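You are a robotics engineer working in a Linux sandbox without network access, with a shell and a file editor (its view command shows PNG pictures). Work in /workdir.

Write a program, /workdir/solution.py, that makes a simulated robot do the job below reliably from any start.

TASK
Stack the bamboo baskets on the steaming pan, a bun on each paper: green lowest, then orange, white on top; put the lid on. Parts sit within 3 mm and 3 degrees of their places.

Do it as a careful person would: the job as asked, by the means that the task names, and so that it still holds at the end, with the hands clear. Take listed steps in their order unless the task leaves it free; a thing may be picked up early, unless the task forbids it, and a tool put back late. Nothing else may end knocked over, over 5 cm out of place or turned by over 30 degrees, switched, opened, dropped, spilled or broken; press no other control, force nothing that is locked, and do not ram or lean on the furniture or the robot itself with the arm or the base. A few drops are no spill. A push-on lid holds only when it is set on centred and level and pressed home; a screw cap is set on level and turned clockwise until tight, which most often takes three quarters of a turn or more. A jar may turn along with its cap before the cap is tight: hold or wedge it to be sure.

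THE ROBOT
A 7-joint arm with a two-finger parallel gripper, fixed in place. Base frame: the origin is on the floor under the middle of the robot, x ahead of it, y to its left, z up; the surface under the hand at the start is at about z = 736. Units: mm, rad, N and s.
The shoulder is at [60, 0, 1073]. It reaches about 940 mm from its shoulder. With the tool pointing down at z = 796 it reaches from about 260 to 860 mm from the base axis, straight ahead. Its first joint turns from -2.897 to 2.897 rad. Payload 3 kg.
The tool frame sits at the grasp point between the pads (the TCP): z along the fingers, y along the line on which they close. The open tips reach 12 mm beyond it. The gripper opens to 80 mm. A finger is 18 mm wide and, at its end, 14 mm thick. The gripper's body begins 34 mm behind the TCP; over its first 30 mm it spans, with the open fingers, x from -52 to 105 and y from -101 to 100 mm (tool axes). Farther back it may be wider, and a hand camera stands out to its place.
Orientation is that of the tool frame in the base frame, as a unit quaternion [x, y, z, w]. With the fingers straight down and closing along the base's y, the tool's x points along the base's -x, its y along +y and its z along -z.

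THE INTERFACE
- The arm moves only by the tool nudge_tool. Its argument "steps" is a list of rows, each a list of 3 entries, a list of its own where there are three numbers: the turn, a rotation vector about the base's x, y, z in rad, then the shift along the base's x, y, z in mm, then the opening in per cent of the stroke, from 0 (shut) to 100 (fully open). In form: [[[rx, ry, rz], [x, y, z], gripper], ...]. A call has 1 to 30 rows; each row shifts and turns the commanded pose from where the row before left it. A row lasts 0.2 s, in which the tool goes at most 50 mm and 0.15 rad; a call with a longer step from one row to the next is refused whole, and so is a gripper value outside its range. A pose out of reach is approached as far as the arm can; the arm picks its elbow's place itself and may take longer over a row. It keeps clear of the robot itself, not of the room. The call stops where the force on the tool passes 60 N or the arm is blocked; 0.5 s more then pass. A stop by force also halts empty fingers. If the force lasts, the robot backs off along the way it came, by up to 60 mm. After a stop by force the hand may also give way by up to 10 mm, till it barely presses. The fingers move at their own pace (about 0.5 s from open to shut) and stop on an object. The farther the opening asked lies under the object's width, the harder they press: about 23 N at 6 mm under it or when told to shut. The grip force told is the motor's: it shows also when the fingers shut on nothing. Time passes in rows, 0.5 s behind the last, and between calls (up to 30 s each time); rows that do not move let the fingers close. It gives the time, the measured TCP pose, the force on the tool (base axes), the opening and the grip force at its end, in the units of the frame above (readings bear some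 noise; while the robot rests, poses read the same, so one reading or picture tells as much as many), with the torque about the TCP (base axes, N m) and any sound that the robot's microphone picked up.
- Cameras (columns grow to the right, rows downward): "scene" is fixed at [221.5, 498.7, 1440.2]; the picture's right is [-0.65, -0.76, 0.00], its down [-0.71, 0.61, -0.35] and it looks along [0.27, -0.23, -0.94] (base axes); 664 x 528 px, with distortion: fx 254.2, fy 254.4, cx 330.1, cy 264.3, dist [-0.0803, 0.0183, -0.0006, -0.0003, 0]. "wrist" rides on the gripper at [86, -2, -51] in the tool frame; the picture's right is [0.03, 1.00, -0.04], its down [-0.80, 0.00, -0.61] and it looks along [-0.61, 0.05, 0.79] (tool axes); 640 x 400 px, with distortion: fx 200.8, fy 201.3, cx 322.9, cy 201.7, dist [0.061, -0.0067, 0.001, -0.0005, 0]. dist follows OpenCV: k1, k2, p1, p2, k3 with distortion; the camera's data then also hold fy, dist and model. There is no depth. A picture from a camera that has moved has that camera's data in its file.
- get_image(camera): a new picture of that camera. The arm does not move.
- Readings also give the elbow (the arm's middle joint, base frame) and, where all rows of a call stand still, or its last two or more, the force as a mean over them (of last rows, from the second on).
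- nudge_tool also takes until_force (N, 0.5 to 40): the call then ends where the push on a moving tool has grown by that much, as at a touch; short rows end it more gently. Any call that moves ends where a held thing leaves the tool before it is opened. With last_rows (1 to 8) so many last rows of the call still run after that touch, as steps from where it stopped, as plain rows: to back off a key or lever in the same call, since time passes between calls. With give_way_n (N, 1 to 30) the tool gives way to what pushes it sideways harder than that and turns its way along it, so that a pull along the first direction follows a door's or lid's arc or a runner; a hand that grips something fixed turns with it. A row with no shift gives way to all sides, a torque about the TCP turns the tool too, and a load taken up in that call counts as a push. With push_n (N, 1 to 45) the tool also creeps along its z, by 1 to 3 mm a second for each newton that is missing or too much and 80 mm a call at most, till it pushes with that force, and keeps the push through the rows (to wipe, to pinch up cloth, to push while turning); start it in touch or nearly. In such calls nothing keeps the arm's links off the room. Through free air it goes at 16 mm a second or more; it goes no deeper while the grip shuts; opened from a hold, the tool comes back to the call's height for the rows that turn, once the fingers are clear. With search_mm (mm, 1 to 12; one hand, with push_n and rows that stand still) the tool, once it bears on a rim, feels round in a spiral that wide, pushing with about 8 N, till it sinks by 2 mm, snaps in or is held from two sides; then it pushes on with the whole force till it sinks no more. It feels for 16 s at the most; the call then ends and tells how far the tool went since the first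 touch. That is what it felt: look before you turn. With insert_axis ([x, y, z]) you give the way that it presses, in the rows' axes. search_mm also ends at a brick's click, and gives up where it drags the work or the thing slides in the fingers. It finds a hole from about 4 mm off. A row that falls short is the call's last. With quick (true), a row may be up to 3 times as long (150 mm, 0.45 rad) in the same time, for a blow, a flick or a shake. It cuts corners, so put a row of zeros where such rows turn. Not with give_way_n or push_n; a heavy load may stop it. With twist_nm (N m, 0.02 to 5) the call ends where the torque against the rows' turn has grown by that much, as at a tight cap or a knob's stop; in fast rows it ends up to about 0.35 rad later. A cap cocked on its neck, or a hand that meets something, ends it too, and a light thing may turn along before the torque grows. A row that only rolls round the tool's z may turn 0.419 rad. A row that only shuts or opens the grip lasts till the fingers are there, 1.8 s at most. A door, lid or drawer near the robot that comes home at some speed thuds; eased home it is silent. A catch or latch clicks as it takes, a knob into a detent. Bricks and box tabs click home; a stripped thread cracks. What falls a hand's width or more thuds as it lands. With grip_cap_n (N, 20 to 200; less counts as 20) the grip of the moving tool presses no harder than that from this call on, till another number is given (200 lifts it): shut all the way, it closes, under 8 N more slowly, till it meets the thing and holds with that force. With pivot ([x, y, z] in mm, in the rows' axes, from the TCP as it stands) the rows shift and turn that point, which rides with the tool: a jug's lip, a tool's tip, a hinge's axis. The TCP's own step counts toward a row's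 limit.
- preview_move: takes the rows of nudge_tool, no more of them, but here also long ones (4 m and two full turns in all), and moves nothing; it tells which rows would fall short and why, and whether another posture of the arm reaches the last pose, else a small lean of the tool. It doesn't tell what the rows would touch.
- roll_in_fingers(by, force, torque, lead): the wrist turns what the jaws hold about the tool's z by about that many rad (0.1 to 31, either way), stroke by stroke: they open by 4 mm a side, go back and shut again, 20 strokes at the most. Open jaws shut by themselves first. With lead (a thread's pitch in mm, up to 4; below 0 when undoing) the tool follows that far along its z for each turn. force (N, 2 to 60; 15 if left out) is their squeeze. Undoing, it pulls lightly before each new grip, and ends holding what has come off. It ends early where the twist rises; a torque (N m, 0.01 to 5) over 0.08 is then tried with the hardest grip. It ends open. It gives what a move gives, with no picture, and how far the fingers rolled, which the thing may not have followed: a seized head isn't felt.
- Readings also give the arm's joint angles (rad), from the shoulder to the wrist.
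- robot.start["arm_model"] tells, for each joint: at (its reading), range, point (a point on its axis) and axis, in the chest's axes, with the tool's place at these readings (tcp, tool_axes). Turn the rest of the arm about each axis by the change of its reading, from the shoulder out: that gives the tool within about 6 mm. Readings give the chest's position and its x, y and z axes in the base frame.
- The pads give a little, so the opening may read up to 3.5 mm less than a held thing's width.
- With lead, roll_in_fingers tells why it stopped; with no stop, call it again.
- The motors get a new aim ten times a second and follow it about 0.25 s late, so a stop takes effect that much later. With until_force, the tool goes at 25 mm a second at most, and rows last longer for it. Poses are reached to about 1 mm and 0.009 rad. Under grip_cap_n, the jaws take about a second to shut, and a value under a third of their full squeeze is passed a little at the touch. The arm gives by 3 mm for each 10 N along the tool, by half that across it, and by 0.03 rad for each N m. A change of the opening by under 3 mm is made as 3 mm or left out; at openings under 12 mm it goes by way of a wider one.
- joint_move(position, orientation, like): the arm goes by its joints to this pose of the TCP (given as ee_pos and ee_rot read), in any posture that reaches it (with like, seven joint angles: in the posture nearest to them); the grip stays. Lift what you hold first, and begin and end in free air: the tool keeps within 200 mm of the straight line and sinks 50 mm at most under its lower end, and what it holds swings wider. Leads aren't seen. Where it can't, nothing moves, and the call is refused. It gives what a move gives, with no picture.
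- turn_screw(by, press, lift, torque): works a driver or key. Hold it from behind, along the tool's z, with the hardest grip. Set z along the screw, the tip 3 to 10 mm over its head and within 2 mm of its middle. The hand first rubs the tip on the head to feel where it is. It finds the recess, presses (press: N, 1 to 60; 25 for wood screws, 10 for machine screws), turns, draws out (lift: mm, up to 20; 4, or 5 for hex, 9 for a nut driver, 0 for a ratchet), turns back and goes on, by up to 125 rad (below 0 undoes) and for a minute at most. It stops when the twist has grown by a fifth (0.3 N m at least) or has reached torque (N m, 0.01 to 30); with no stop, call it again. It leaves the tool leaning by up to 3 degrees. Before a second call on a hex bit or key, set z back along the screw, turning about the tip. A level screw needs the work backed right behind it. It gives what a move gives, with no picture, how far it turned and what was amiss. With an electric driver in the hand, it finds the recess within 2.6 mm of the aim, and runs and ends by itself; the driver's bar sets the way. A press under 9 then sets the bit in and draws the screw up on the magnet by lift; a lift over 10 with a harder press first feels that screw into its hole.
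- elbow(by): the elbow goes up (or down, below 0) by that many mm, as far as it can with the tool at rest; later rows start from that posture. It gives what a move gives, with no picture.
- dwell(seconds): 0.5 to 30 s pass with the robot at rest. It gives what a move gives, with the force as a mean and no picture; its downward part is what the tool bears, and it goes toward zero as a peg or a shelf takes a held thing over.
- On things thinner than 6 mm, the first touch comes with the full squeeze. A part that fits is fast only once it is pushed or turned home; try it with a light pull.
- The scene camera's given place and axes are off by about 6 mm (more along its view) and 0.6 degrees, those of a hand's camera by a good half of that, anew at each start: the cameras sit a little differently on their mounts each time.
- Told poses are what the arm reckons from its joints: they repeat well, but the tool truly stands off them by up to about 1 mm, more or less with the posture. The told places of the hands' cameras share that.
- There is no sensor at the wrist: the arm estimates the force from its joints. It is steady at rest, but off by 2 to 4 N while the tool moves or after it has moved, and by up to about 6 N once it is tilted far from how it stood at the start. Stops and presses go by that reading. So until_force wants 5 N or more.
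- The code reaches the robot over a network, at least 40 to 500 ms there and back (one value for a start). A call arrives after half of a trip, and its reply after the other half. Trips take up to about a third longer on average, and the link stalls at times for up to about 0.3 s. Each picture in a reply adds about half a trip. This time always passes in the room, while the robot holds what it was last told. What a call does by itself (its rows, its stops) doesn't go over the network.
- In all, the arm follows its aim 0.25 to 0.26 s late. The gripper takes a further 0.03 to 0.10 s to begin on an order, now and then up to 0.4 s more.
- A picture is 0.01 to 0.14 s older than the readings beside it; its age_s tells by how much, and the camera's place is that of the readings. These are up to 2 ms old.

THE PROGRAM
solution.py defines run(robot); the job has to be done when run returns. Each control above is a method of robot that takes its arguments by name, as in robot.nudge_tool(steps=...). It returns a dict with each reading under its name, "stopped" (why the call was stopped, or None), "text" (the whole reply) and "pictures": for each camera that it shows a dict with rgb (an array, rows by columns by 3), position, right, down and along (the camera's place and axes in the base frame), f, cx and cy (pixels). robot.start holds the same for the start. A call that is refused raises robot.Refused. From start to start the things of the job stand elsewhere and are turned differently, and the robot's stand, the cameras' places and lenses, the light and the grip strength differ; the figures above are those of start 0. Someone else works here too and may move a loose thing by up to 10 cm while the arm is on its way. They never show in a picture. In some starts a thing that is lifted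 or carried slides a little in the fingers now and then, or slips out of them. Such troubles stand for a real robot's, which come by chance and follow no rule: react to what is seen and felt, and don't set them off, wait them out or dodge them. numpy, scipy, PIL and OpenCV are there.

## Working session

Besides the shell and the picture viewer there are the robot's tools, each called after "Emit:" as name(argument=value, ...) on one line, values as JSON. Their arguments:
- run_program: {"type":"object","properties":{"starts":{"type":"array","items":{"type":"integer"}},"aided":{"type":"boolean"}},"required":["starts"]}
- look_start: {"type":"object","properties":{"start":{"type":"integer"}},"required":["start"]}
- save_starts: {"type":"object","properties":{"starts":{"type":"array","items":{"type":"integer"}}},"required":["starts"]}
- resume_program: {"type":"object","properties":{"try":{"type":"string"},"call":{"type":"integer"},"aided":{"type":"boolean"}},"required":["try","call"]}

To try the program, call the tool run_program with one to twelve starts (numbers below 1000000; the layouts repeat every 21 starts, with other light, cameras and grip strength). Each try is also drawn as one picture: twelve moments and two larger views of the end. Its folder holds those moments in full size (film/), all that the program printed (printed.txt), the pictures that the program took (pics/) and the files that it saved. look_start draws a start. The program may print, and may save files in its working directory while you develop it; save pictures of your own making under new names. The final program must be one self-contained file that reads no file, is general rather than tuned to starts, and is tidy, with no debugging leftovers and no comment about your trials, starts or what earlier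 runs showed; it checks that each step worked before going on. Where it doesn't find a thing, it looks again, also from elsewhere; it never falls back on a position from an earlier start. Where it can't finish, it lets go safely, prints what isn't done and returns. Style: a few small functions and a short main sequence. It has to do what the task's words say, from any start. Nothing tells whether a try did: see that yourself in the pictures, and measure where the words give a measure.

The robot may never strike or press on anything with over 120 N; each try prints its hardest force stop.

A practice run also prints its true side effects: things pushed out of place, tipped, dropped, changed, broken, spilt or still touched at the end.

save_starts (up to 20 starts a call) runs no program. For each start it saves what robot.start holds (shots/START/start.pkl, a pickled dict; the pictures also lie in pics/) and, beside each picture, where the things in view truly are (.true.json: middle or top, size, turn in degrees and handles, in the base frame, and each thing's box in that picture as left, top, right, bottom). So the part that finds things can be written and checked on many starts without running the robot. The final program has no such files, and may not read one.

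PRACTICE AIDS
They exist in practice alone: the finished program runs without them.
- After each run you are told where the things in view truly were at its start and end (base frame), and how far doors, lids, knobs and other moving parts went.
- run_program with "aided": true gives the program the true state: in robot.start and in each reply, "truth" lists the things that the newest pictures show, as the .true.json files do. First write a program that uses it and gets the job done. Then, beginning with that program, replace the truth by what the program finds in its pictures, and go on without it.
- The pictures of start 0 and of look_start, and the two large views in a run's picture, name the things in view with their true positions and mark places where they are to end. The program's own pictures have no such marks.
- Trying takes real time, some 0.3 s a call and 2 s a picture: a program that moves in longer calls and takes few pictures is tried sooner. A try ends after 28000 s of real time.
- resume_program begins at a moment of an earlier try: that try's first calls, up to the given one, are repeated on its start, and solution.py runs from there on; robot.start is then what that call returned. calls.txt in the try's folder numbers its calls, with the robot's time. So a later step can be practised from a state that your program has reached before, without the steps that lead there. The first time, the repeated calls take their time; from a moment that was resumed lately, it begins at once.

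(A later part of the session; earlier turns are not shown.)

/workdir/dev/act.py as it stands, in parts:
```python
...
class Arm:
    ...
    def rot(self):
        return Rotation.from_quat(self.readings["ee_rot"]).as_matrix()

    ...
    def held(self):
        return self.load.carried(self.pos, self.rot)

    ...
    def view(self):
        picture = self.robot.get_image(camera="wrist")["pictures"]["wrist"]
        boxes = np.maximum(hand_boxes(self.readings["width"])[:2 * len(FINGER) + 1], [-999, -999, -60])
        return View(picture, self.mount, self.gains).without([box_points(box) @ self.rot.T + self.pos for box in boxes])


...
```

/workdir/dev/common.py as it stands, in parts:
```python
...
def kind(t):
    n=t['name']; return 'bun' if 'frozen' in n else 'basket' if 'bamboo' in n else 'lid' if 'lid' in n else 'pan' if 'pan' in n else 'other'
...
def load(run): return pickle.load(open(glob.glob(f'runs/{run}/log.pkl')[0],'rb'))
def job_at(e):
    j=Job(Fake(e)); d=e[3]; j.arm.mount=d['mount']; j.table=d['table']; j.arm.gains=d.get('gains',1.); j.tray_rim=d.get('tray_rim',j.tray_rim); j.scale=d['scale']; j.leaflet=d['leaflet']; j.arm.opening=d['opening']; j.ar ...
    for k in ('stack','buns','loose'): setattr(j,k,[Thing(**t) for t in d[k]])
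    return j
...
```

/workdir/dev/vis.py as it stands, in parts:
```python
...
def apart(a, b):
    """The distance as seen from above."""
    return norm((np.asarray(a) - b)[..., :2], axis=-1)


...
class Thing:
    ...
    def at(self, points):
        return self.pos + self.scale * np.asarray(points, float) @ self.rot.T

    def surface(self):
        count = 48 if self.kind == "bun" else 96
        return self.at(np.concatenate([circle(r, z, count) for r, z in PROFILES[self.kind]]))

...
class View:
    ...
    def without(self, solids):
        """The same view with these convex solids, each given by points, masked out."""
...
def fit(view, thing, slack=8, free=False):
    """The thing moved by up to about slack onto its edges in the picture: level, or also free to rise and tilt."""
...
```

```bash
cd /workdir && cat dev/act.py
```

```text
# ---------------------------------------------------------------- moving

SHOULDER = np.array([60.0, 0.0, 1073.0])
DOWN = np.diag([-1.0, 1.0, -1.0])
MID_TWIST, MAX_STRETCH, WRIST_RADIUS = 0.95, 714, 58
YAWS = np.radians(np.arange(0, 360, 10))
PITCHES = (0, 0.1, -0.1, 0.2, -0.2, 0.3, -0.3, 0.45, 0.6, 0.75)
Grip = namedtuple("Grip", "points rolls width spare force")  # where, how wide and how hard to take a thing
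GRIPS = {
    "basket": Grip([(0, 70, 38), (0, -70, 38)], [0], 9, 20, 40),
    "lid": Grip([(0, 0, 46)], [0], 24, 24, 40),
    "bun": Grip([(0, 0, 17), (0, 0, 19), (0, 0, 21), (0, 0, 23)], [0, -0.15, 0.15], 36, 8, 20),
}


class Setback(Exception):
    """A step went wrong, but may be tried again."""


class Stuck(Exception):
    """The job can't be carried on."""


def bearing(points):
    return np.arctan2(points[..., 1] - SHOULDER[1], points[..., 0] - SHOULDER[0])


def around_robot(radius, angle, height):
    return SHOULDER * [1, 1, 0] + np.asarray(radius)[..., None] * heading(angle) + np.multiply.outer(height, UP)


def attitude(yaw, pitch=0.0, roll=0.0):
    """The axes of a tool that points about down; a pitch over zero raises the camera."""
    angles = np.stack(np.broadcast_arrays(yaw, pitch, roll), -1)
    return Rotation.from_euler("ZYX", angles.reshape(-1, 3)).as_matrix().reshape(*angles.shape, 3) @ DOWN


def twist(pos, rot):
    """How far the wrist is turned from having the camera on the robot's side."""
    yaw = np.arctan2(-rot[..., 1, 0], -rot[..., 0, 0])
    return (yaw - bearing(pos) - MID_TWIST + np.pi) % (2 * np.pi) - np.pi + MID_TWIST


def stretch(pos, rot):
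    """The distance from the shoulder to the wrist."""
    reach = np.einsum("...i,...ij->...j", pos - SHOULDER, rot)
    return np.hypot(reach[..., 2] - 207, apart(reach, 0) - 88)


def in_reach(pos, rot):
    return pos - 1.1 * np.maximum(stretch(pos, rot) - MAX_STRETCH, 0)[..., None] * heading(bearing(pos))


def box_points(box, counts=(2, 2, 2)):
    return np.array(list(itertools.product(*map(np.linspace, *box, counts))))


def wrist_balls(pos, rot):
    """The middles of balls that enclose the wrist and the forearm, which bulges to the left."""
    axis, back = rot[:, 2], SHOULDER + 100 * UP - pos
    left = np.cross(axis, back) / norm(np.cross(axis, back))
    wrist = pos - 207 * axis + 88 * np.cross(left, axis)
    forearm = (SHOULDER - wrist) / norm(SHOULDER - wrist)
    return wrist + np.array([[-20, 0], [30, 0], [75, 0], [30, 90], [80, 90], [0, 180], [60, 180], [0, 270]]) @ [left, forearm]


def merit(pos, rot, boxes, obstacles):
    """How good a pose is: mainly the room in mm that the hand has there, less what it strains the arm."""
    span, off_middle = stretch(pos, rot), abs(twist(pos, rot) - MID_TWIST)
    if not 260 < span < MAX_STRETCH or off_middle > (2.8 if span < 650 else 2.5):
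        return -np.inf
    local = rot.T @ (obstacles - pos).T
    beyond = np.maximum(boxes[:, 0, :, None] - local, local - boxes[:, 1, :, None])
    gaps = (norm(np.maximum(beyond, 0), axis=1) + np.minimum(beyond.max(1), 0)).min(1, initial=99)
    wrist_gap = cdist(wrist_balls(pos, rot), obstacles).min(initial=999) - WRIST_RADIUS
    room = min(gaps[:-len(HAND)].min(), gaps[-len(HAND):].min() / 2, wrist_gap / 3)
    return 6 * (1 - np.exp(-room / 4)) - max(span - 695, 0) / 15 - 0.05 * off_middle ** 2


class Arm:
    """The arm with its gripper, its camera and what it holds."""

    def __init__(self, robot):
        self.robot, self.readings = robot, robot.start
        self.opening, self.mount, self.gains = 80.0, np.zeros(6), 1.0
        self.load = None  # the thing held, in tool axes

    @property
    def pos(self):
        return np.array(self.readings["ee_pos"], float)

    @property
    def rot(self):
        return Rotation.from_quat(self.readings["ee_rot"]).as_matrix()

    def send(self, moves, **options):
        rows = [[list(spin), list(shift), self.opening / 0.8] for spin, shift in moves]
        for first in range(0, len(rows), 30):
            self.readings = self.robot.nudge_tool(steps=rows[first:first + 30], **options)
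            if self.load and self.readings["width"] < 0.4 * GRIPS[self.load.kind].width:
                kind, self.load, self.opening = self.load.kind, None, 40
                raise Setback(f"the {kind} slipped out of the fingers")
            if self.readings["stopped"]:
                return

    def follow(self, poses, step=45, **options):
        moves = []
        for (pos, rot), (next_pos, next_rot) in zip([(self.pos, self.rot), *poses], poses):
            spin, shift = Rotation.from_matrix(next_rot @ rot.T).as_rotvec(), next_pos - pos
            count = int(max(norm(shift) / step, norm(spin) / 0.14)) + 1
            moves += [(spin / count, shift / count)] * count
        self.send(moves, **options)

    def lower(self, pos, rot, step=5):
        """Lines up over a pose and feels its way down to it; gives how far above it the tool ends."""
        self.follow([(np.r_[pos[:2], self.pos[2]], rot), (pos, rot)], step, until_force=7)
        return self.pos[2] - pos[2]

    def rise(self, by):
        self.follow([(in_reach(self.pos + by * UP, self.rot), self.rot)], 20)

    def grip(self, opening, **options):
        self.opening, self.load = min(opening, 80.0), None
        self.send([(np.zeros(3), np.zeros(3))], **options)
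        return self.readings["width"]

    def let_go(self, pos, rot):
        """Eases the held thing into line with a pose, just off what it rests on, and leaves it there."""
        pos = np.r_[pos[:2], self.pos[2] + 0.7]
        for _ in range(5):
            if apart(self.held().pos, pos + rot @ self.load.pos) < 0.55:
                break
            self.follow([(pos, rot)])
        self.grip(self.readings["width"] + 0.6 * GRIPS[self.load.kind].spare)
        self.rise(45)

    def hold(self, thing):
        self.load = thing.carried(-self.rot.T @ self.pos, self.rot.T)

    def held(self):
        return self.load.carried(self.pos, self.rot)

    def pose_for(self, place):
        """The tool's pose that has the held thing in this place."""
        rot = place.rot @ self.load.rot.T
        return place.pos - rot @ self.load.pos, rot

    def view(self):
        picture = self.robot.get_image(camera="wrist")["pictures"]["wrist"]
        boxes = np.maximum(hand_boxes(self.readings["width"])[:2 * len(FINGER) + 1], [-999, -999, -60])
        return View(picture, self.mount, self.gains).without([box_points(box) @ self.rot.T + self.pos for box in boxes])


# ---------------------------------------------------------------- the job

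class Job:
    """What is known of the table, and the steps of the work."""

    def __init__(self, robot):
        self.arm = Arm(robot)
        self.table, self.scale = ROUGH_TABLE, 1.0
        self.stack, self.buns, self.loose = [], [], []  # from the pan up; in the top basket; on the table
        self.leaflet, self.tray_rim = np.empty((2, 0, 3))
        self.bad_grips = []
        self.taken_at = None

    def obstacles(self, near, reach, but=None):
        things = [thing for thing in self.stack + self.buns + self.loose if thing is not but]
        points = np.concatenate([self.leaflet, self.tray_rim, *(thing.surface() for thing in things)])[::2]
        return points[apart(points, near) < reach]

    def safe_heights(self, path, rots):
        """How high the tool has to be at each pose to pass over everything, with what it holds."""
        relief = np.full((300, 300), self.table + 55 * self.scale)
        points = self.obstacles(SHOULDER, 1400)
        np.maximum.at(relief, tuple((points[:, :2] / 10 + 150).astype(int).T), points[:, 2])
        parts = [box_points(box, (3, 7, 3)) for box in hand_boxes(80)]
        hand = np.concatenate(parts + ([self.arm.load.surface()] if self.arm.load else [])) @ rots.transpose(0, 2, 1)
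        balls = np.array([wrist_balls(pos, rot) - pos for pos, rot in zip(path, rots)])
        hand = np.concatenate([hand, balls - WRIST_RADIUS * UP], axis=1)
        x, y, _ = ((hand + path[:, None]) / 10 + 150).astype(int).T
        return (ndimage.maximum_filter(relief, 7)[x, y].T - hand[..., 2]).max(1) + 18

    def travel(self, pos, rot):
        """Swings round the base to a pose, or to as far above it as is safe."""
        start, end = (np.r_[apart(p, SHOULDER), bearing(p), p[2], twist(p, r), Rotation.from_matrix(r @ DOWN).as_euler("ZYX")[1:]]
                      for p, r in ((self.arm.pos, self.arm.rot), (pos, rot)))
        count = 2 + int(norm((end - start) / [35, 0.05, 45, 0.12, 0.12, 0.12]))
        radius, angle, height, wrist, pitch, roll = np.linspace(start, end, count).T
        if self.arm.load:
            height[1:-1] = height.min()
        rots = attitude(angle + wrist, pitch, roll)
        path = in_reach(around_robot(radius, angle, height), rots)
        height = np.maximum(height, self.safe_heights(path, rots))
        path[:, 2] = np.minimum(np.maximum.accumulate(height), np.maximum.accumulate(height[::-1])[::-1])
        self.arm.follow(list(zip(in_reach(path, rots), rots)))
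        if self.arm.readings["stopped"]:
            raise Setback(f"the arm was stopped: {self.arm.readings['stopped']}")

    def look(self, point, distance=200, wrist=1.3, pitch=0.35):
        """A view of a point; at the usual pitch it is from straight above."""
        rot = attitude(bearing(point) + wrist, pitch)
        self.travel(point - rot @ (distance * np.array([-0.38, 0, 0.925]) + [88, 0, -52]), rot)
        view = self.arm.view()
        return view.without([self.arm.held().surface()]) if self.arm.load else view

    def sweep(self, angle):
        """Views of the whole table, beginning at this bearing."""
        for radius, wrist in ((700, 1.3), (430, 1.3), (720, 2.4), (520, -0.6)):
            for offset in (-0.5, 0, 0.5, 1, -1):
                yield self.look(around_robot(radius, np.clip(angle + offset, -2.5, 2.5), self.table), 340, wrist, 0.2)

    def find_pan(self):
        scene = View(self.arm.robot.start["pictures"]["scene"])
        others = (self.look(around_robot(480, angle, self.table), 420, 0, 0) for angle in (0, 0.8, 1.6, -0.8, -1.6))
        for view in itertools.chain([scene], others):
            found = see_pan(view, around_robot(300, 0, self.table + PLATE_HEIGHT), 850, 1.5)
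            if found:
                yield found[0]

    def calibrate(self):
        """Measures the camera's mounting, the table's height and the kit's scale on the pan's holes."""
        for pan in self.find_pan():
            sightings = []
            for pose in [(330, -1.2, 0), (200, -1.2, 0.3), (210, 0, -0.4), (320, 0, 0.3), (170, 0, 0.2),
                         (210, 1.3, -0.3), (190, 2.7, 0), (300, 1.3, 0.35), (170, 1.3, 0.35)]:
                view = self.look(pan.at(PLATE_HEIGHT * UP), *pose)
                found = see_pan(view, pan.at(PLATE_HEIGHT * UP), 190, 0.5)
                if found:
                    pan = found[0]
                    sightings = [s for s in sightings if apart(s[1].pos, pan.pos) < 30] + [(view, *found)]
            if len(sightings) >= 6:
                mount, pan, misfit = fit_mount(sightings)
                if misfit < 0.6:
                    metal = np.concatenate([view.colours(seen.at(circle(45, PLATE_HEIGHT, 40))) for view, seen, _ in sightings])
                    tint = np.median((metal + 1) / (metal[:, 1:2] + 1), axis=0)
                    self.arm.mount, self.arm.gains = mount, tint.max() / tint
                    self.stack, self.table, self.scale = [pan], pan.pos[2], pan.scale
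                    return
        raise Stuck("the steaming pan was not found")

    def find_leaflet(self):
        """Places the leaflet that stands behind the work, so that the hand can keep off it."""
        pan, views = self.stack[0].pos, []
        rot = attitude(bearing(pan), -0.45)
        for side in (120, 40, -40, -120):
            self.travel(around_robot(apart(pan, SHOULDER), bearing(pan), self.table + 330) + side * rot[:, 1], rot)
            views.append(self.arm.view())
        points = np.reshape([p for pair in zip(views, views[1:]) for p in stereo_points(*pair)], (-1, 3))
        self.leaflet = board_through(points[(apart(points, pan) < 750) & (points[:, 2] > self.table + 70)], self.table)

    def note(self, view):
        """Brings the list of loose things up to date; gives those that the view shows."""
        view = view.without([thing.surface() for thing in self.stack] + [self.leaflet] * bool(len(self.leaflet)))
        below, tray = np.r_[view.pos[:2], self.table], TRAY_FLOOR * self.scale
        half = min(1.7 * (view.pos[2] - self.table), 420)
        guesses = see_bamboo(view, below, half, self.scale)
        for bun in see_buns(view, below + tray * UP, half, self.scale):
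            sight = (bun.pos - view.pos) / (view.pos[2] - bun.pos[2])
            guesses.append(replace(bun, pos=bun.pos + tray * sight * is_on_table(view, bun)))
        seen = distinct([new for new in guesses if new.support > SURE
                         or any(old.kind == new.kind and apart(old.pos, new.pos) < 4 for old in self.loose)])
        self.loose = seen + [old for old in self.loose if not any(old.overlaps(new) for new in seen)
                             and not (norm(old.pos - view.pos) < 280 and view.shows(old.surface()).all())]
        return seen

    def survey(self):
        self.calibrate()
        self.find_leaflet()
        for view in itertools.islice(self.sweep(bearing(self.stack[0].pos)), 3):
            self.note(view)

    def find(self, kind, colour=""):
        """A loose thing of this kind, just seen from close by; searches the table if need be."""
        def wanted(things):
            return [thing for thing in things if (thing.kind, thing.colour) == (kind, colour)]

        def elbow_room(thing):
            return min(apart(thing.pos, other.pos) for other in self.loose + self.stack if other is not thing)

        search = self.sweep(bearing(self.stack[0].pos))
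        for wrist in [1.3, 2.3, 0.3] * 14:
            if wanted(self.loose):
                guess = max(wanted(self.loose), key=elbow_room)
                view = self.look(guess.at(20 * UP), 190 if kind == "bun" else 230, wrist)
                seen = self.note(view)
                self.loose = [thing for thing in self.loose if thing is not guess]
                for thing in wanted(seen):
                    if apart(thing.pos, guess.pos) < 40:
                        self.tray_rim = see_tray_rim(view, thing) if kind == "bun" else np.empty((0, 3))
                        return thing
            elif view := next(search, None):
                self.note(view)
        raise Stuck(f"no {colour} {kind} was found")

    def see_top(self, view):
        """The top of the stack as a view shows it, or None. Takes note if the whole stack has been moved."""
        top = self.stack[-1]
        if top.kind == "pan":
            found = see_pan(view, top.at(PLATE_HEIGHT * UP), 190, 0.5)
            new = found and replace(top, pos=np.r_[found[0].pos[:2], self.table], rot=found[0].rot)
        else:
            new = fit(view.without([bun.surface() for bun in self.buns]), top, 5)
            if new.support < PLAUSIBLE:
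                new = next((t for t in see_bamboo(view, top.pos, 40, self.scale) if t.kind == top.kind), None)
        if new and apart(new.pos, top.pos) > 5:
            spin = new.rot @ top.rot.T
            for things in (self.stack, self.buns):
                things[:] = [thing.carried(new.pos - spin @ top.pos, spin) for thing in things]
        return new

    def off_axis(self, thing):
        return (thing.pos - self.stack[0].pos) * [1, 1, 0]

    def seat(self, kind):
        """Where the next basket or the lid belongs; baskets are turned so that the wrist reaches all papers."""
        top = self.stack[-1]
        if top.kind == "basket":
            return Thing(kind, top.at(BASKET_PITCH * UP) - 0.6 * self.off_axis(top), self.scale, top.rot)
        handy = heading(bearing(top.pos) + MID_TWIST + np.pi / 2)
        rot = max((top.rot @ turn(a * UP) for a in YAWS[::6]), key=lambda rot: rot[:, 0] @ handy)
        return Thing(kind, top.at(PLATE_HEIGHT * UP), self.scale, rot)

    def plan_grip(self, thing, place):
        """The merit, the offset from the thing and the tool's axes of the best grip for taking it to a place."""
        grip = GRIPS[thing.kind]
        wide, narrow = (hand_boxes(grip.width * self.scale + share * grip.spare) for share in (1, 0.5))
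        here, there = (self.obstacles(t.pos, 420, thing) for t in (thing, place))
        best = (-np.inf, None, None)
        for pitch, roll, point in itertools.product(PITCHES, grip.rolls, self.scale * np.array(grip.points)):
            cost = 2 * abs(pitch) + 4 * abs(roll) + 0.15 * (point[2] - self.scale * grip.points[0][2])
            tips = np.concatenate([box_points(box) for box in wide[:-len(HAND)]]) @ attitude(0, pitch, roll).T + point
            if tips[:, 2].min() < 2 or 12 - cost < best[0]:
                continue
            poses = [(turn(yaw * UP) @ point, rot) for yaw, rot in zip(YAWS, attitude(YAWS, pitch, roll))]
            at_place = max(merit(place.pos + offset, rot, narrow, there) for offset, rot in poses)
            for offset, rot in poses:
                failures = sum(norm(thing.pos + offset - p) < 15 and norm(rot - r) < 0.5 for p, r in self.bad_grips)
                value = merit(thing.pos + offset, rot, wide, here) + at_place - cost - 2 * failures
                if value > best[0]:
                    best = (value, offset, rot)
        return best

    def pick(self, thing, place):
        value, offset, rot = self.plan_grip(thing, place)
        if value < -10:
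            raise Stuck(f"the hand can't get at the {thing.kind}")
        grip = GRIPS[thing.kind]
        self.arm.opening = grip.width * self.scale + grip.spare
        self.travel(thing.pos + offset + 40 * UP, rot)
        self.bad_grips.append((thing.pos + offset, rot))
        if self.arm.pos[2] > thing.pos[2] + offset[2] + 80 and self.arm.lower(thing.pos + offset + 50 * UP, rot) > 3:
            raise Setback(f"the hand met something above the {thing.kind}")
        seen = fit_bun(self.arm.view(), thing) if thing.kind == "bun" else fit(self.arm.view(), thing, 4)
        if seen.support < PLAUSIBLE or apart(seen.pos, thing.pos) > 5:
            raise Setback(f"the {thing.kind} is not where it was")
        if self.arm.lower(seen.pos + offset, rot) > 2.5:
            raise Setback(f"the hand met something beside the {thing.kind}")
        self.taken_at = (self.arm.pos, self.arm.rot)
        if abs(self.arm.grip(0, grip_cap_n=grip.force) - grip.width * self.scale) > 4:
            self.arm.grip(grip.width * self.scale + grip.spare)
            raise Setback(f"the fingers missed the {thing.kind}")
        self.bad_grips.pop()
        self.arm.hold(replace(seen, pos=seen.pos + rot[:, 1] * (rot[:, 1] @ (self.arm.pos - offset - seen.pos))))
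        self.loose, self.buns = ([t for t in things if t is not thing] for things in (self.loose, self.buns))

    def handiest(self, place, turns):
        """The turn about its axis at which the held thing is best put in a place."""
        grip = GRIPS[place.kind]
        boxes, obstacles = hand_boxes(grip.width * self.scale + grip.spare / 2), self.obstacles(place.pos, 420)
        return max((turn(a * UP) for a in turns),
                   key=lambda spin: merit(*self.arm.pose_for(replace(place, rot=spin @ place.rot)), boxes, obstacles))

    def nest(self, kind):
        """Sets the held basket or lid on the stack, after a look at both from beside it."""
        spin = self.handiest(self.seat(kind), YAWS[::12] if kind == "basket" else YAWS)

        def target():
            return self.arm.pose_for(replace(self.seat(kind), rot=spin @ self.seat(kind).rot))

        for far in (0, 1, 2):
            pos, rot = target()
            side = np.sign(self.arm.load.pos[1] if kind == "basket" else rot[:, 1] @ (self.arm.pos - pos))
            self.travel(pos + side * (165 + 50 * far) * rot[:, 1] + (35 + 70 * far) * UP, rot)
            view = self.arm.view()
            held = fit(view, self.arm.held(), 10, free=True)
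            if held.support > PLAUSIBLE:
                self.arm.hold(held)
            if self.see_top(view.without([self.arm.held().surface()])):
                break
        else:
            raise Setback("the stack is not where it was")
        pos, rot = target()
        self.travel(pos, rot)
        for offset in [np.zeros(3), *circle(2.2, 0, 6), np.zeros(3)]:
            self.arm.follow([(self.arm.pos + 3 * UP, rot), (pos + offset + 12 * UP, rot)], 10)
            if self.arm.lower(pos + offset - 2.5 * UP, rot, 2) < 4.5:
                break
        self.arm.let_go(pos + offset / 2, rot)

    def on_top(self, kind):
        """The basket or lid that lies on the stack and is not yet part of it, or None; and whether it is seated."""
        seat = self.seat(kind)
        view = self.look(seat.at(30 * UP))
        guesses = [seat] + [t for t in see_bamboo(view, seat.pos, 40, self.scale) if t.kind == kind]
        for thing in distinct([fit(view, guess, 10, free=True) for guess in guesses]):
            if thing.pos[2] > seat.pos[2] - 20 and (kind != "lid" or is_woven(view, thing)):
                level = fit(view, seat, 3)
                if level.support > 0.8 and thing.pos[2] < seat.pos[2] + 2.2 and thing.tilt < (0.035 if kind == "basket" else 0.1):
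                    return level, norm(self.off_axis(level)) < 1.8
                return thing, False
        self.stack[-1] = self.see_top(view) or self.stack[-1]
        return None, False

    def try_stacking(self, kind):
        """One round of putting a basket or the lid on the stack; tells whether it was found seated there."""
        if not self.arm.load:
            thing, seated = self.on_top(kind)
            if seated:
                self.stack, self.buns = self.stack + [thing], []
                return True
            self.pick(thing or self.find(kind), self.seat(kind))
        self.nest(kind)
        return False

    def inspect_basket(self):
        for wrist, distance in ((1.3, 170), (0.3, 170), (1.3, 300), (2.3, 170)):
            middle = self.stack[-1].at(FLOOR_HEIGHT * UP)
            view = self.look(middle, distance, wrist)
            self.buns = [bun for bun in see_buns(view, middle, 70, self.scale) if apart(bun.pos, middle) < 60 and bun.support > SURE]
            top = self.see_top(view)
            if top and apart(top.pos, middle) < 5:
                self.stack[-1] = top
                return
        raise Stuck("the stack was not found again")

    def try_filling(self, colour):
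        """One round of filling the top basket; tells whether a bun was found on each paper."""
        self.inspect_basket()
        top = self.stack[-1]
        places = top.at(PAPERS) - self.off_axis(top) / 3
        strays = [bun for bun in self.buns if apart(places, bun.pos).min() > 1.7]
        free = [place for place in places if all(apart(place, bun.pos) > 1.7 for bun in self.buns)]
        if not free:
            return True
        bun = strays[0] if strays and not self.arm.load else None
        place = Thing("bun", max(free, key=lambda place: min(
            [apart(place, other.pos) for other in strays if other is not bun] + [50]) - (apart(place, bun.pos) / 9 if bun else 0)), self.scale)
        if not self.arm.load:
            self.pick(bun or self.find("bun", colour), place)
        place.rot = self.handiest(place, YAWS)
        pos, rot = self.arm.pose_for(place)
        self.travel(pos, rot)
        seen = self.see_top(self.arm.view().without([self.arm.held().surface()]))
        if not seen or apart(seen.pos, top.pos) > 4:
            raise Setback("the stack is not where it was")
        if self.arm.lower(pos + 6 * UP, rot) > 8:
            raise Setback("the bun met something above its paper")
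        self.arm.lower(pos - UP, rot, 2)
        self.arm.let_go(pos, rot)
        self.buns.append(place)
        return False

    def repeat(self, step, argument, rounds):
        for _ in range(rounds):
            try:
                if step(argument):
                    return
            except Setback as setback:
                print(f"Trying again: {setback}.")
        raise Stuck("too many tries failed")

    def withdraw(self):
        """Puts back whatever is still held and takes the hand clear."""
        if self.arm.load:
            self.travel(*self.taken_at)
            self.arm.lower(*self.taken_at)
            self.arm.let_go(*self.taken_at)
        self.arm.rise(80)


def run(robot):
    job = Job(robot)
    to_do = []
    for colour in LAYERS:
        to_do.append((f"the basket for the {colour} buns", job.try_stacking, "basket", 8))
        to_do.append((f"the {colour} buns", job.try_filling, colour, 16))
    to_do.append(("the lid", job.try_stacking, "lid", 8))
    try:
        job.survey()
        while to_do:
            job.repeat(*to_do[0][1:])
            to_do.pop(0)
        print("The steamer is stacked, filled and covered.")
    except (Stuck, Setback, robot.Refused) as trouble:
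        print(f"Stopped, as {trouble}. Not done: {', '.join(step[0] for step in to_do)}.")
    job.withdraw()
```

```bash
cd /workdir && cat dev/log.py dev/common.py dev/sum.py dev/ed.py dev/tr.sh dev/show.py dev/t10.py dev/t12.py; ls runs
```

```text
# ---- development logging
import pickle, traceback, sys, time
np.set_printoptions(precision=1, suppress=True, linewidth=200)
_run = run
LOG = []; TRUTH = []; OUT = open("trace.txt", "w"); CALLS = [0]
def say(*a): print(*a, file=OUT, flush=True)
def _kind(t):
    n = t['name']; return 'bun' if 'frozen' in n else 'basket' if 'bamboo' in n else 'lid' if 'basket lid' in n else 'pan' if 'steaming' in n else 'other'
def desc(t):
    if not isinstance(t, Thing): return str(t)
    s = '%s%s %s sup %.2f tilt %.1f' % (t.colour, t.kind, t.pos, t.support, np.degrees(t.tilt))
    T = [x for x in TRUTH if _kind(x) == t.kind]
    if T:
        c = t.at([0, 0, {'bun': 15.2, 'basket': 25, 'lid': 27.5, 'pan': 32}[t.kind]]); x = min(T, key=lambda x: norm(c - x['centre']))
        s += ' err %s ttilt %s' % (c - x['centre'], x['tilt'])
    return s
def chain():
    return '/'.join(f.name for f in traceback.extract_stack()[:-2] if f.name in dir(Job) + dir(Arm) and f.name not in ('repeat', 'send', 'follow', 'view'))
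class Proxy:
    def __init__(s, r): s.r = r; s.start = r.start; s.Refused = r.Refused; s.last = r.start
    def __getattr__(s, n): CALLS[0] += 1; return getattr(s.r, n)
    def nudge_tool(s, steps, **k):
        aim = np.array(s.last['ee_pos']) + np.sum([x[1] for x in steps], 0); R = Rotation.from_quat(s.last['ee_rot'])
        for x in steps: R = Rotation.from_rotvec(x[0]) * R
        l = s.last = s.r.nudge_tool(steps=steps, **k); CALLS[0] += 1
        say('   #%d t%.0f %s n%d' % (CALLS[0], l['t'], chain(), len(steps)), np.array(l['ee_pos']), 'miss', l['ee_pos'] - aim, '%.3f' % (R.inv() * Rotation.from_quat(l['ee_rot'])).magnitude(), 'F', np.array(l['wrist_force']), 'w', l['width'], l['gripper_force'], l['stopped'] or '', l.get('sound') or '')
        return l
    def get_image(s, camera):
        r = s.r.get_image(camera=camera); CALLS[0] += 1; TRUTH[:] = r.get('truth', []); j = JOB[0]
        LOG.append((chain(), r, {k: v for k, v in s.last.items() if k != 'pictures'}, dict(call=CALLS[0], mount=j.arm.mount, gains=j.arm.gains, tray_rim=j.tray_rim, table=j.table, scale=j.scale, leaflet=j.leaflet, opening=j.arm.opening, load=j.arm.load and dict(vars(j.arm.load)), **{k: [dict(vars(t)) for t in getattr(j, k)] for k in ('stack', 'buns', 'loose')})))
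        say('   #%d PIC %d %s' % (CALLS[0], len(LOG) - 1, chain()))
        return r
JOB = [None]
def wrap(cls, name, after):
    f = getattr(cls, name)
    def g(self, *a, **k):
        t = time.process_time(); r = f(self, *a, **k); m = after(self, r, *a)
        if m: say(name, '(%.1fs)' % (time.process_time() - t), m)
        return r
    setattr(cls, name, g)
wrap(Job, '__init__', lambda s, r, *a: JOB.__setitem__(0, s))
wrap(Job, 'calibrate', lambda s, r: 'scale %.3f table %.1f %s %s' % (s.scale, s.table, s.arm.mount[:3], desc(s.stack[0])))
wrap(Job, 'find_leaflet', lambda s, r: '%d %s' % (len(s.leaflet), s.leaflet[[0, -1]].ravel() if len(s.leaflet) else ''))
wrap(Job, 'note', lambda s, r, v: 'seen %s known %s' % tuple(''.join(sorted((t.colour or t.kind.upper())[0] for t in x)) for x in (r, s.loose)))
wrap(Job, 'plan_grip', lambda s, r, t, p: '%s value %.1f %s' % (desc(t), r[0], '' if r[2] is None else 'twist %.2f pitch/roll %s stretch %.0f' % (twist(t.pos + r[1], r[2]), np.round(Rotation.from_matrix(r[2] @ DOWN).as_euler('ZYX')[1:], 2).tolist(), stretch(t.pos + r[1], r[2]))))
wrap(Job, 'see_top', lambda s, r, v: desc(r) + (' diff %s' % (r.pos - s.stack[-1].pos)[:2] if r else ''))
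wrap(Job, 'on_top', lambda s, r, k: desc(r[0]) + (' off %s axis %s %s' % (r[0].pos - s.seat(k).pos, s.off_axis(r[0])[:2], r[1]) if r[0] else ''))
wrap(Job, 'inspect_basket', lambda s, r, *a: ''.join('\n      %s off %.1f' % (desc(b), apart(s.stack[-1].at(PAPERS), b.pos).min()) for b in s.buns) or 'none')
wrap(Arm, 'hold', lambda s, r, t: '%s local %s' % (desc(t), s.load.pos))
_si = Setback.__init__
Setback.__init__ = lambda s, m: (say('SETBACK', m), _si(s, m))[1]
Stuck.__init__ = lambda s, m: (say('STUCK', m), _si(s, m))[1]
def run(robot):
    try: _run(Proxy(robot))
    except Exception: say(traceback.format_exc()); print('CRASH', traceback.format_exc()[-300:])
    pickle.dump(LOG, open('log.pkl', 'wb'))
import pickle,glob,time,sys,itertools
from full import *
np.set_printoptions(precision=2,suppress=True,linewidth=200)
cal=pickle.load(open('dev/cal.pkl','rb'))
def corners(box): return np.array(list(itertools.product(*box.T)))
def wview(r,l,m):
    v=View(r['pictures']['wrist'],m); R=Rotation.from_quat(l['ee_rot']).as_matrix()
    return v.without([corners(b)@R.T+l['ee_pos'] for b in hand_boxes(l['width'])[:8]]+[corners(np.array([[-21,-102,-60],[21,102,-34]]))@R.T+l['ee_pos']])
def kind(t):
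    n=t['name']; return 'bun' if 'frozen' in n else 'basket' if 'bamboo' in n else 'lid' if 'lid' in n else 'pan' if 'pan' in n else 'other'
def draw(v,things,z=1):
    im=cv2.resize((v.rgb*(.5+.5*v.clear[...,None])).astype(np.uint8),None,fx=z,fy=z,interpolation=cv2.INTER_CUBIC)
    for t in things:
        p,n=model_edges(v,t)
        for q in (v.project(p)+.5)*z-.5: cv2.circle(im,tuple(np.round(q).astype(int)),0 if z==1 else 1,{'basket':(255,0,0),'lid':(0,0,255),'bun':(255,0,255),'pan':(0,255,0)}[t.kind],-1)
    return im
def save(ims,name='dev/v1.png',cols=2):
    ims=list(ims)
    while len(ims)%cols: ims.append(ims[0]*0)
    cv2.imwrite(name,np.vstack([np.hstack(ims[i:i+cols]) for i in range(0,len(ims),cols)])[...,::-1])
class Fake:
    Refused=KeyError
    def __init__(s,e): s.start=e[2]; s.e=e
    def get_image(s,camera): return s.e[1]
def load(run): return pickle.load(open(glob.glob(f'runs/{run}/log.pkl')[0],'rb'))
def job_at(e):
    j=Job(Fake(e)); d=e[3]; j.arm.mount=d['mount']; j.table=d['table']; j.arm.gains=d.get('gains',1.); j.tray_rim=d.get('tray_rim',j.tray_rim); j.scale=d['scale']; j.leaflet=d['leaflet']; j.arm.opening=d['opening']; j.arm.load=d['load'] and Thing(**d['load'])
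    for k in ('stack','buns','loose'): setattr(j,k,[Thing(**t) for t in d[k]])
    return j
def crop(v,c,things=(),half=85,z=2):
    im=np.pad(draw(v,things,z),((600,600),(600,600),(0,0))); x,y=np.clip((v.project(c)*z+600).astype(int),half*z,[im.shape[1]-half*z,im.shape[0]-half*z]); h=half*z
    return im[y-h:y+h,x-h:x+h].copy()
from common import *
import re,os
for d in sorted(sum((glob.glob(f'runs/{a}*') for a in sys.argv[1:]),[])):
    t=open(d+'/trace.txt').read()
    ax=re.findall(r'^on_top.*?(basket|lid) .*tilt (\S+) (?:err.*)?off \[(.*?)\] axis \[(.*?)\] (\w+)',t,re.M)
    print(d[5:],'picks',''.join(x[0] for x in re.findall(r'^plan_grip \S+ (\w+)',t,re.M)),'|',' '.join('%s%.1f%s'%(k[0],norm(np.array(a.split(),float)),'' if ok=='True' else '!(z%s t%s)'%(o.split()[2],ti)) for k,ti,o,a,ok in ax))
    L=pickle.load(open(d+'/log.pkl','rb')); o=[]
    for e,n in zip(L,L[1:]):
        if 'inspect' in e[0] and 'on_top' in n[0] and 'truth' in e[1]:
            T=e[1]['truth']; b=max([x for x in T if kind(x)=='basket'],key=lambda x:x['centre'][2]); s=e[3]['scale']
            P=Thing('basket',np.array(b['centre']),s,turn(np.radians(b['yaw'])*UP)).at(PAPERS); R=n[3]['stack'][-1]['rot']
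            o.append(' '.join('%s%.1f%s'%(x['name'][7],apart(P,x['centre']).min(),'/t%d'%x['tilt'] if x['tilt'] else '') for x in T if kind(x)=='bun' and apart(x['centre'],np.array(b['centre']))<70 and x['centre'][2]>b['foot_top_z'][0])+' dyaw%.0f'%((np.degrees(np.arctan2(R[1,0],R[0,0]))-b['yaw']+60)%120-60))
    if o: print('     ',' | '.join(o))
import re
class F:
    def __init__(s,n): s.n=f'/workdir/dev/{n}.py'; s.s=open(s.n).read()
    def r(s,a,b):
        assert s.s.count(a)==1,(s.s.count(a),a); s.s=s.s.replace(a,b); return s
    def fn(s,name,new):
        m=re.search(r'^( *)def %s\(.*?\n(?:\1 +.*\n|\n(?=\1 +\S))*'%name,s.s,re.M); assert m,name
        s.s=s.s[:m.start()]+new.strip('\n')+'\n'+s.s[m.end():]; return s
    def save(s): open(s.n,'w').write(s.s)
#!/bin/sh
# tr.sh run pattern before after max
grep -m ${5:-1} -B $3 -A $4 "$2" runs/$1/trace.txt | sed 's/try_stacking\///;s/try_filling\///;s/stopped in row \([0-9]*\): the force on the tool changed.*/TOUCH\1/;s/ ([0-9.]*s)//;s/  */ /g' | cut -c1-200
from common import *
ims=[]; C={}
for a in sys.argv[1:]:
    run,I=a.split(':'); L=C.setdefault(run,None) or load(run); C[run]=L
    for i in map(int,I.split(',')):
        j=job_at(L[i]); v=j.arm.view(); ims.append(cv2.putText(draw(v,j.stack[-1:]+j.buns+[t for t in j.loose if v.overlooks(t.pos)]+([j.arm.held()] if j.arm.load else [])),f'{run} {i}',(5,15),0,.5,(255,255,0)))
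        print(i,L[i][0],'twist %.2f'%twist(j.arm.pos,j.arm.rot),Rotation.from_matrix(j.arm.rot@DOWN).as_euler('ZYX')[1:])
save(ims)
from common import *
import json
from multiprocessing import Pool
def layout(n):
    T={}
    for m in (n,n+21):
        if m>39: continue
        S=[]
        for f in glob.glob(f'shots/{m}/pics/*.true.json'):
            t=json.load(open(f)); S+=t if isinstance(t,list) else t['things']
        S={(t['name'],tuple(t['centre'])):t for t in S if kind(t)!='other' or t['name'] in('steamer leaflet','soup bun tray')}
        if len(S)>len(T): T=S
    return list(T.values())
def go(n):
    T=layout(n); j=Job(Fake([0,0,0])); p=[t for t in T if kind(t)=='pan'][0]; j.scale=s=p['size'][0]/172; j.table=p['foot_top_z'][0]
    mk=lambda t:Thing(kind(t),np.r_[t['centre'][:2],t['foot_top_z'][0]],s,colour=t['name'].split()[1] if kind(t)=='bun' else '')
    j.stack=[mk(p)]; j.loose=[mk(t) for t in T if kind(t) not in('pan','other')]; o='%2d n%d '%(n,len(T))
    for t in T:
        R=turn(np.radians(t['yaw'])*UP); a,b,h=np.array(t['size'])/2; c=np.r_[t['centre'][:2],j.table]
        if 'leaflet' in t['name']:
            P=[[x,sg*b*(1-z/h/2),z] for x in np.arange(-a-5,a+10,10) for z in np.arange(0,2*h+10,10) for sg in (1,-1)] if a>b else None
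            j.leaflet=c+np.array(P)[np.r_[0:len(P):2,1:len(P):2]]@R.T
        if 'tray' in t['name']:
            P=grid(11.5*s*UP,150,2).reshape(-1,3); d=np.maximum(abs(P[:,0])-a,abs(P[:,1])-b); rim=c+P[(d>-8)&(d<4)]@R.T
    def show(t,pl):
        j.tray_rim=rim[apart(rim,t.pos)<50] if t.kind=='bun' and any('tray' in t['name'] for t in T) else np.empty((0,3))
        v,off,r=j.plan_grip(t,pl)
        if r is None: return 'X '
        e=Rotation.from_matrix(r@DOWN).as_euler('ZYX'); return '%.0f'%v+('(p%.0f%s%s)'%(e[1]*10,'r'*int(abs(e[2])>.1),' h%.0f'%(off[2]/s) if t.kind=='bun' else '') if v<(6.5 if t.kind=='bun' else 10) else '')+' '
    t0=time.time()
    for col in LAYERS:
        B=sorted([t for t in j.loose if t.kind=='basket'],key=lambda t:apart(t.pos,SHOULDER))
        if B: o+='B '+show(B[-1],j.seat('basket')); j.loose.remove(B[0])
        j.stack.append(j.seat('basket')); j.buns=[]; o+=col[0]+' '
        for k,b in enumerate([t for t in j.loose if t.colour==col]):
            pl=Thing('bun',j.stack[-1].at(PAPERS[k]),s); o+=show(b,pl); j.loose.remove(b); j.buns.append(pl)
    for l in j.loose: o+='L '+show(l,j.seat('lid'))
    return o+'%.0fs'%(time.time()-t0)
with Pool(2) as P:
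    for o in P.imap(go,[int(a) for a in sys.argv[1:]] or range(21)): print(o)
from common import *
for d in sorted(sum((glob.glob(f'runs/{a}*') for a in sys.argv[1:]),[])):
    L=pickle.load(open(d+'/log.pkl','rb')); print(d); o=[]
    for i,e in enumerate(L[:-2]):
        if e[0]=='try_filling' or e[0].endswith('set_bun'):
            j=job_at(e); k=job_at(L[i+2]); top=k.stack[-1]; pl=job_at(L[i+1]).buns[-1]
            if not k.buns: continue
            b=min(k.buns,key=lambda b:apart(b.pos,pl.pos)); E=Rotation.from_matrix(j.arm.rot@DOWN).as_euler('ZYX'); R=turn(E[0]*UP)
            s=j.see_top(j.arm.view().without([j.arm.held().surface()]))
            o.append('tw%4.1f p%4.1f r%4.1f e%s top%s ov%s'%(twist(j.arm.pos,j.arm.rot),*E[1:],*(np.round((x@R)[:2],1) for x in (b.pos-pl.pos,top.pos-j.stack[-1].pos,s.pos-j.stack[-1].pos))))
    if d[-2:] in('10','17','t4'):
        for a in range(0,len(o),2): print('   '.join(x.ljust(64) for x in o[a:a+2]))
003_start0
004_start0
005_start0
006_start10
006_start13
006_start17
006_start22
006_start23
006_start24
006_start28
006_start6
007_start0
007_start17
007_start6
008_start0
008_start17
008_start6
009_start10
009_start17
009_start20
009_start3
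009_start30
009_start4
```

```bash
cd /workdir && grep -E "^(see_top|on_top|SETBACK)" runs/009_start3/trace.txt | sed 's/ ([0-9.]*s)//;s/  */ /g' | cut -c1-170 | head -70
```

```text
see_top pan [598.1 291.4 746.4] sup 0.00 tilt 0.0 err [ 0.1 -1.6 0.2] ttilt 0 diff [-0.1 -0.2]
on_top None
see_top pan [597.6 291.4 746.4] sup 0.00 tilt 0.0 err [-0.4 -1.6 0.2] ttilt 0 diff [-0.6 -0. ]
on_top basket [597.9 292.5 809.5] sup 0.97 tilt 0.0 err [-0.1 -0.5 0.7] ttilt 0 off [-0.2 1. 0. ] axis [-0.2 1. ] True
see_top basket [597.8 292.7 809.5] sup 0.90 tilt 0.0 err [-0.2 -0.3 0.7] ttilt 0 diff [-0.1 0.3]
see_top basket [597.9 292.9 809.5] sup 0.87 tilt 0.0 err [-0.1 -0.1 0.7] ttilt 0 diff [0.1 0.2]
see_top basket [597.7 292.7 809.5] sup 0.93 tilt 0.0 err [-0.3 -0.3 0.7] ttilt 0 diff [-0.1 -0. ]
see_top basket [597.7 292.4 809.5] sup 0.87 tilt 0.0 err [-0.3 -0.6 0.7] ttilt 0 diff [ 0. -0.3]
see_top basket [597.4 292.6 809.5] sup 0.92 tilt 0.0 err [-0.6 -0.4 0.7] ttilt 0 diff [-0.3 -0.2]
see_top basket [598. 292.4 809.5] sup 0.91 tilt 0.0 err [ 0. -0.6 0.7] ttilt 0 diff [ 0.6 -0.2]
see_top basket [597.8 292.6 809.5] sup 0.92 tilt 0.0 err [-0.2 -0.4 0.7] ttilt 0 diff [ 0.3 -0. ]
see_top basket [597.9 292.3 809.5] sup 0.88 tilt 0.0 err [-0.1 -0.7 0.7] ttilt 0 diff [ 0.2 -0.2]
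on_top None
see_top basket [597.5 292.3 809.5] sup 0.92 tilt 0.0 err [-0.5 -0.7 0.7] ttilt 0 diff [-0.4 -0.1]
on_top basket [597.6 292.4 857.4] sup 0.95 tilt 0.0 err [ 0.6 -0.6 0.6] ttilt 0 off [-0.5 0.6 0. ] axis [-0.6 1. ] True
see_top basket [597.8 292.7 857.4] sup 0.84 tilt 0.0 err [ 0.8 -0.3 0.6] ttilt 0 diff [0.2 0.3]
see_top basket [597.4 292.6 857.4] sup 0.82 tilt 0.0 err [ 0.4 -0.4 0.6] ttilt 0 diff [-0.4 -0.1]
see_top basket [597.9 292.7 857.4] sup 0.87 tilt 0.0 err [ 0.9 -0.3 0.6] ttilt 0 diff [ 0.2 -0. ]
see_top basket [597.6 292.6 857.4] sup 0.85 tilt 0.0 err [ 0.6 -0.4 0.6] ttilt 0 diff [-0.4 -0. ]
see_top basket [598. 293.1 857.4] sup 0.72 tilt 0.0 err [1. 0.1 0.6] ttilt 0 diff [0. 0.4]
see_top basket [598. 292.2 857.4] sup 0.86 tilt 0.0 err [ 1. -0.8 0.6] ttilt 0 diff [-0. -0.9]
see_top basket [597.9 292.6 857.4] sup 0.73 tilt 0.0 err [ 0.9 -0.4 0.6] ttilt 0 diff [-0.1 -0.4]
see_top basket [597.5 292.5 857.4] sup 0.95 tilt 0.0 err [ 0.5 -0.5 0.6] ttilt 0 diff [-0.4 -0.1]
on_top None
see_top basket [597.3 292.5 857.4] sup 0.73 tilt 0.0 err [ 0.3 -0.5 0.6] ttilt 0 diff [-0.2 -0. ]
on_top basket [597.9 292. 905.2] sup 0.97 tilt 0.0 err [-0.1 -1. 0.4] ttilt 0 off [-0. 0.2 0. ] axis [-0.3 0.6] True
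see_top basket [597.9 292. 905.2] sup 0.70 tilt 0.0 err [-0.1 -1. 0.4] ttilt 0 diff [-0. -0.]
see_top basket [597.8 292.1 905.2] sup 0.79 tilt 0.0 err [-0.2 -0.9 0.4] ttilt 0 diff [-0.1 0.1]
see_top basket [597.2 292.6 905.2] sup 0.75 tilt 0.0 err [-0.8 -0.4 0.4] ttilt 0 diff [-0.7 0.6]
see_top basket [597.6 292.2 905.2] sup 0.73 tilt 0.0 err [-0.4 -0.8 0.4] ttilt 0 diff [ 0.4 -0.4]
see_top basket [597. 292.9 905.2] sup 0.67 tilt 0.0 err [-1. -0.1 0.4] ttilt 0 diff [-0.2 0.3]
see_top basket [598.3 291.4 905.2] sup 0.86 tilt 0.0 err [ 0.3 -1.6 0.4] ttilt 0 diff [ 1.3 -1.5]
see_top basket [596.9 292.6 905.2] sup 0.67 tilt 0.0 err [-1.1 -0.4 0.4] ttilt 0 diff [-0.1 -0.3]
see_top basket [597.7 292.3 905.2] sup 0.85 tilt 0.0 err [-0.3 -0.7 0.4] ttilt 0 diff [ 0.8 -0.3]
see_top basket [597. 292.6 905.2] sup 0.64 tilt 0.0 err [-1. -0.4 0.4] ttilt 0 diff [ 0. -0.1]
see_top basket [597.9 291.8 905.2] sup 0.88 tilt 0.0 err [-0.1 -1.2 0.4] ttilt 0 diff [ 0.9 -0.7]
on_top None
see_top basket [597.8 292.1 905.2] sup 0.84 tilt 0.0 err [-0.2 -0.9 0.4] ttilt 0 diff [-0.1 0.2]
on_top lid [597.2 291.6 951. ] sup 1.00 tilt 0.4 err [ 0.1 -0.4 -1.1] ttilt 0 off [-0.8 -0. -2.1] axis [-0.9 0.2] False
see_top basket [597.8 292.2 905.2] sup 0.92 tilt 0.0 err [-0.2 -0.8 0.4] ttilt 0 diff [-0.1 0.4]
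on_top lid [597.4 291.5 951.1] sup 1.00 tilt 0.5 err [ 0.1 -0.4 -1. ] ttilt 0 off [-0.7 -0.1 -2. ] axis [-0.8 0.1] False
see_top basket [597.5 292.1 905.2] sup 0.92 tilt 0.0 err [-0.5 -0.9 0.4] ttilt 0 diff [-0.4 0.2]
on_top lid [597.1 291.1 950.9] sup 1.00 tilt 1.1 err [-0.4 -0.7 -1.2] ttilt 0 off [-0.9 -0.4 -2.1] axis [-1. -0.3] False
see_top basket [598.2 292.2 905.2] sup 0.95 tilt 0.0 err [ 0.2 -0.8 0.4] ttilt 0 diff [0.3 0.3]
on_top lid [596.9 291.8 951.1] sup 1.00 tilt 1.2 err [-0.6 0.2 -1. ] ttilt 0 off [-1.1 0.3 -1.9] axis [-1.2 0.4] False
see_top basket [598.1 291.9 905.2] sup 0.93 tilt 0.0 err [ 0.1 -1.1 0.4] ttilt 0 diff [0.2 0. ]
on_top lid [597.6 291.1 951.1] sup 1.00 tilt 0.9 err [-0.7 0.4 -1. ] ttilt 0 off [-0.5 -0.5 -2. ] axis [-0.6 -0.3] False
see_top basket [598. 292.1 905.2] sup 0.97 tilt 0.0 err [ 0. -0.9 0.4] ttilt 0 diff [0.2 0.3]
on_top lid [598.5 290.9 951. ] sup 1.00 tilt 1.5 err [-0. 0.5 -1. ] ttilt 0 off [ 0.4 -0.7 -2. ] axis [ 0.3 -0.5] False
SETBACK the lid is not where it was
on_top lid [598.4 290.8 951.2] sup 1.00 tilt 0.8 err [ 0. -0. -0.9] ttilt 0 off [ 0.4 -0.7 -1.9] axis [ 0.3 -0.6] False
see_top basket [598. 291.8 905.2] sup 0.93 tilt 0.0 err [ 0. -0.2 0.4] ttilt 0 diff [ 0.2 -0. ]
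```

```bash
cd /workdir && cat > dev/t13.py <<'E'
from common import *
def yaw(t): return np.degrees(np.arctan2(t.rot[1,0],t.rot[0,0]))
for d in sorted(sum((glob.glob(f'runs/{a}*') for a in sys.argv[1:]),[])):
    L=pickle.load(open(d+'/log.pkl','rb')); print(d); o=[]
    for i,e in enumerate(L):
        j=job_at(e)
        if ('on_top' in e[0] or e[0].endswith('nest')) and j.stack[-1].kind=='basket' and 'truth' in e[1]:
            if 'on_top' in e[0] and 'inspect' not in L[i-1][0]: continue
            v=j.arm.view()
            if j.arm.load: v=v.without([j.arm.held().surface()])
            top=j.stack[-1]
            f=fit(v.without([b.surface() for b in j.buns]),top,5)
            T=[x for x in e[1]['truth'] if kind(x)=='basket']; b=min(T,key=lambda x:norm(top.at([0,0,25])-x['centre']))
            dy=lambda t:(yaw(t)-b['yaw']+60)%120-60
            o.append('%d%s sup%.2f y%.1f>%.1f e%.1f>%.1f'%(i,e[0][-4:],f.support,dy(top),dy(f),apart(top.pos,b['centre']),apart(f.pos,b['centre'])))
    print(' | '.join(o))
E
python3 dev/t13.py 009
```

```text
runs/009_start10
46look sup0.88 y-2.0>-7.4 e0.9>1.0 | 49nest sup0.93 y-7.4>-0.7 e1.0>0.7 | 64look sup0.89 y-0.6>-5.8 e0.9>0.9 | 67nest sup0.94 y-5.8>-0.8 e0.9>0.5 | 85look sup0.89 y-0.0>3.6 e0.1>0.2 | 88nest sup0.88 y3.6>0.1 e0.2>1.0
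runs/009_start17
37look sup0.86 y-0.7>-6.8 e0.2>0.3 | 40nest sup0.91 y-6.8>-0.5 e0.3>0.6 | 58look sup0.96 y-1.7>-5.4 e0.7>0.7 | 61nest sup0.89 y-5.4>-0.4 e0.7>0.7 | 80look sup0.88 y0.7>9.1 e0.5>0.4 | 83nest sup0.95 y9.1>0.1 e0.4>1.6
runs/009_start20
34look sup0.83 y-0.4>-5.7 e0.4>0.7 | 37nest sup0.81 y-5.7>-0.9 e0.7>1.0 | 56look sup0.90 y-0.9>-3.6 e0.2>0.6 | 59nest sup0.82 y-3.6>-0.3 e0.6>1.0 | 77look sup0.95 y-0.7>1.1 e0.5>1.2 | 80nest sup0.90 y1.1>-0.7 e1.2>1.7
runs/009_start3
34look sup0.88 y-0.6>-5.1 e0.5>0.7 | 37nest sup0.92 y-5.1>-0.5 e0.7>0.9 | 52look sup0.95 y-0.6>-7.3 e1.0>0.7 | 55nest sup0.73 y-7.3>0.3 e0.7>0.6 | 73look sup0.88 y0.9>4.5 e1.1>1.2 | 76nest sup0.86 y4.5>-0.1 e1.2>1.0 | 79nest sup0.94 y4.5>-0.4 e1.2>0.8 | 82nest sup0.90 y4.5>-0.3 e1.2>1.1 | 85nest sup0.97 y4.5>-0.3 e1.2>0.9 | 88nest sup0.95 y4.5>-0.3 e1.2>1.2 | 91nest sup0.97 y4.5>-0.0 e1.2>0.9 | 96nest sup0.95 y4.5>-0.3 e0.2>0.2
runs/009_start30
37look sup0.86 y-0.7>-6.6 e0.3>0.5 | 40nest sup0.89 y-6.6>-0.3 e0.5>0.2 | 58look sup0.93 y-2.3>-9.5 e0.2>0.9 | 61nest sup0.76 y-9.5>0.9 e0.9>1.5 | 76look sup0.91 y1.3>10.4 e0.2>0.6 | 79nest sup0.92 y10.4>-0.5 e0.6>0.1
runs/009_start4
34look sup0.87 y-1.4>-6.8 e0.3>0.6 | 37nest sup0.81 y-6.8>0.8 e0.6>1.6 | 52look sup0.89 y-0.4>4.4 e0.8>1.0 | 55nest sup0.75 y4.4>-0.0 e1.0>0.4 | 73look sup0.90 y-0.7>4.4 e0.6>1.4 | 76nest sup0.76 y4.4>-1.2 e1.4>2.0 | 79nest sup0.82 y4.4>-0.0 e1.4>2.0
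```

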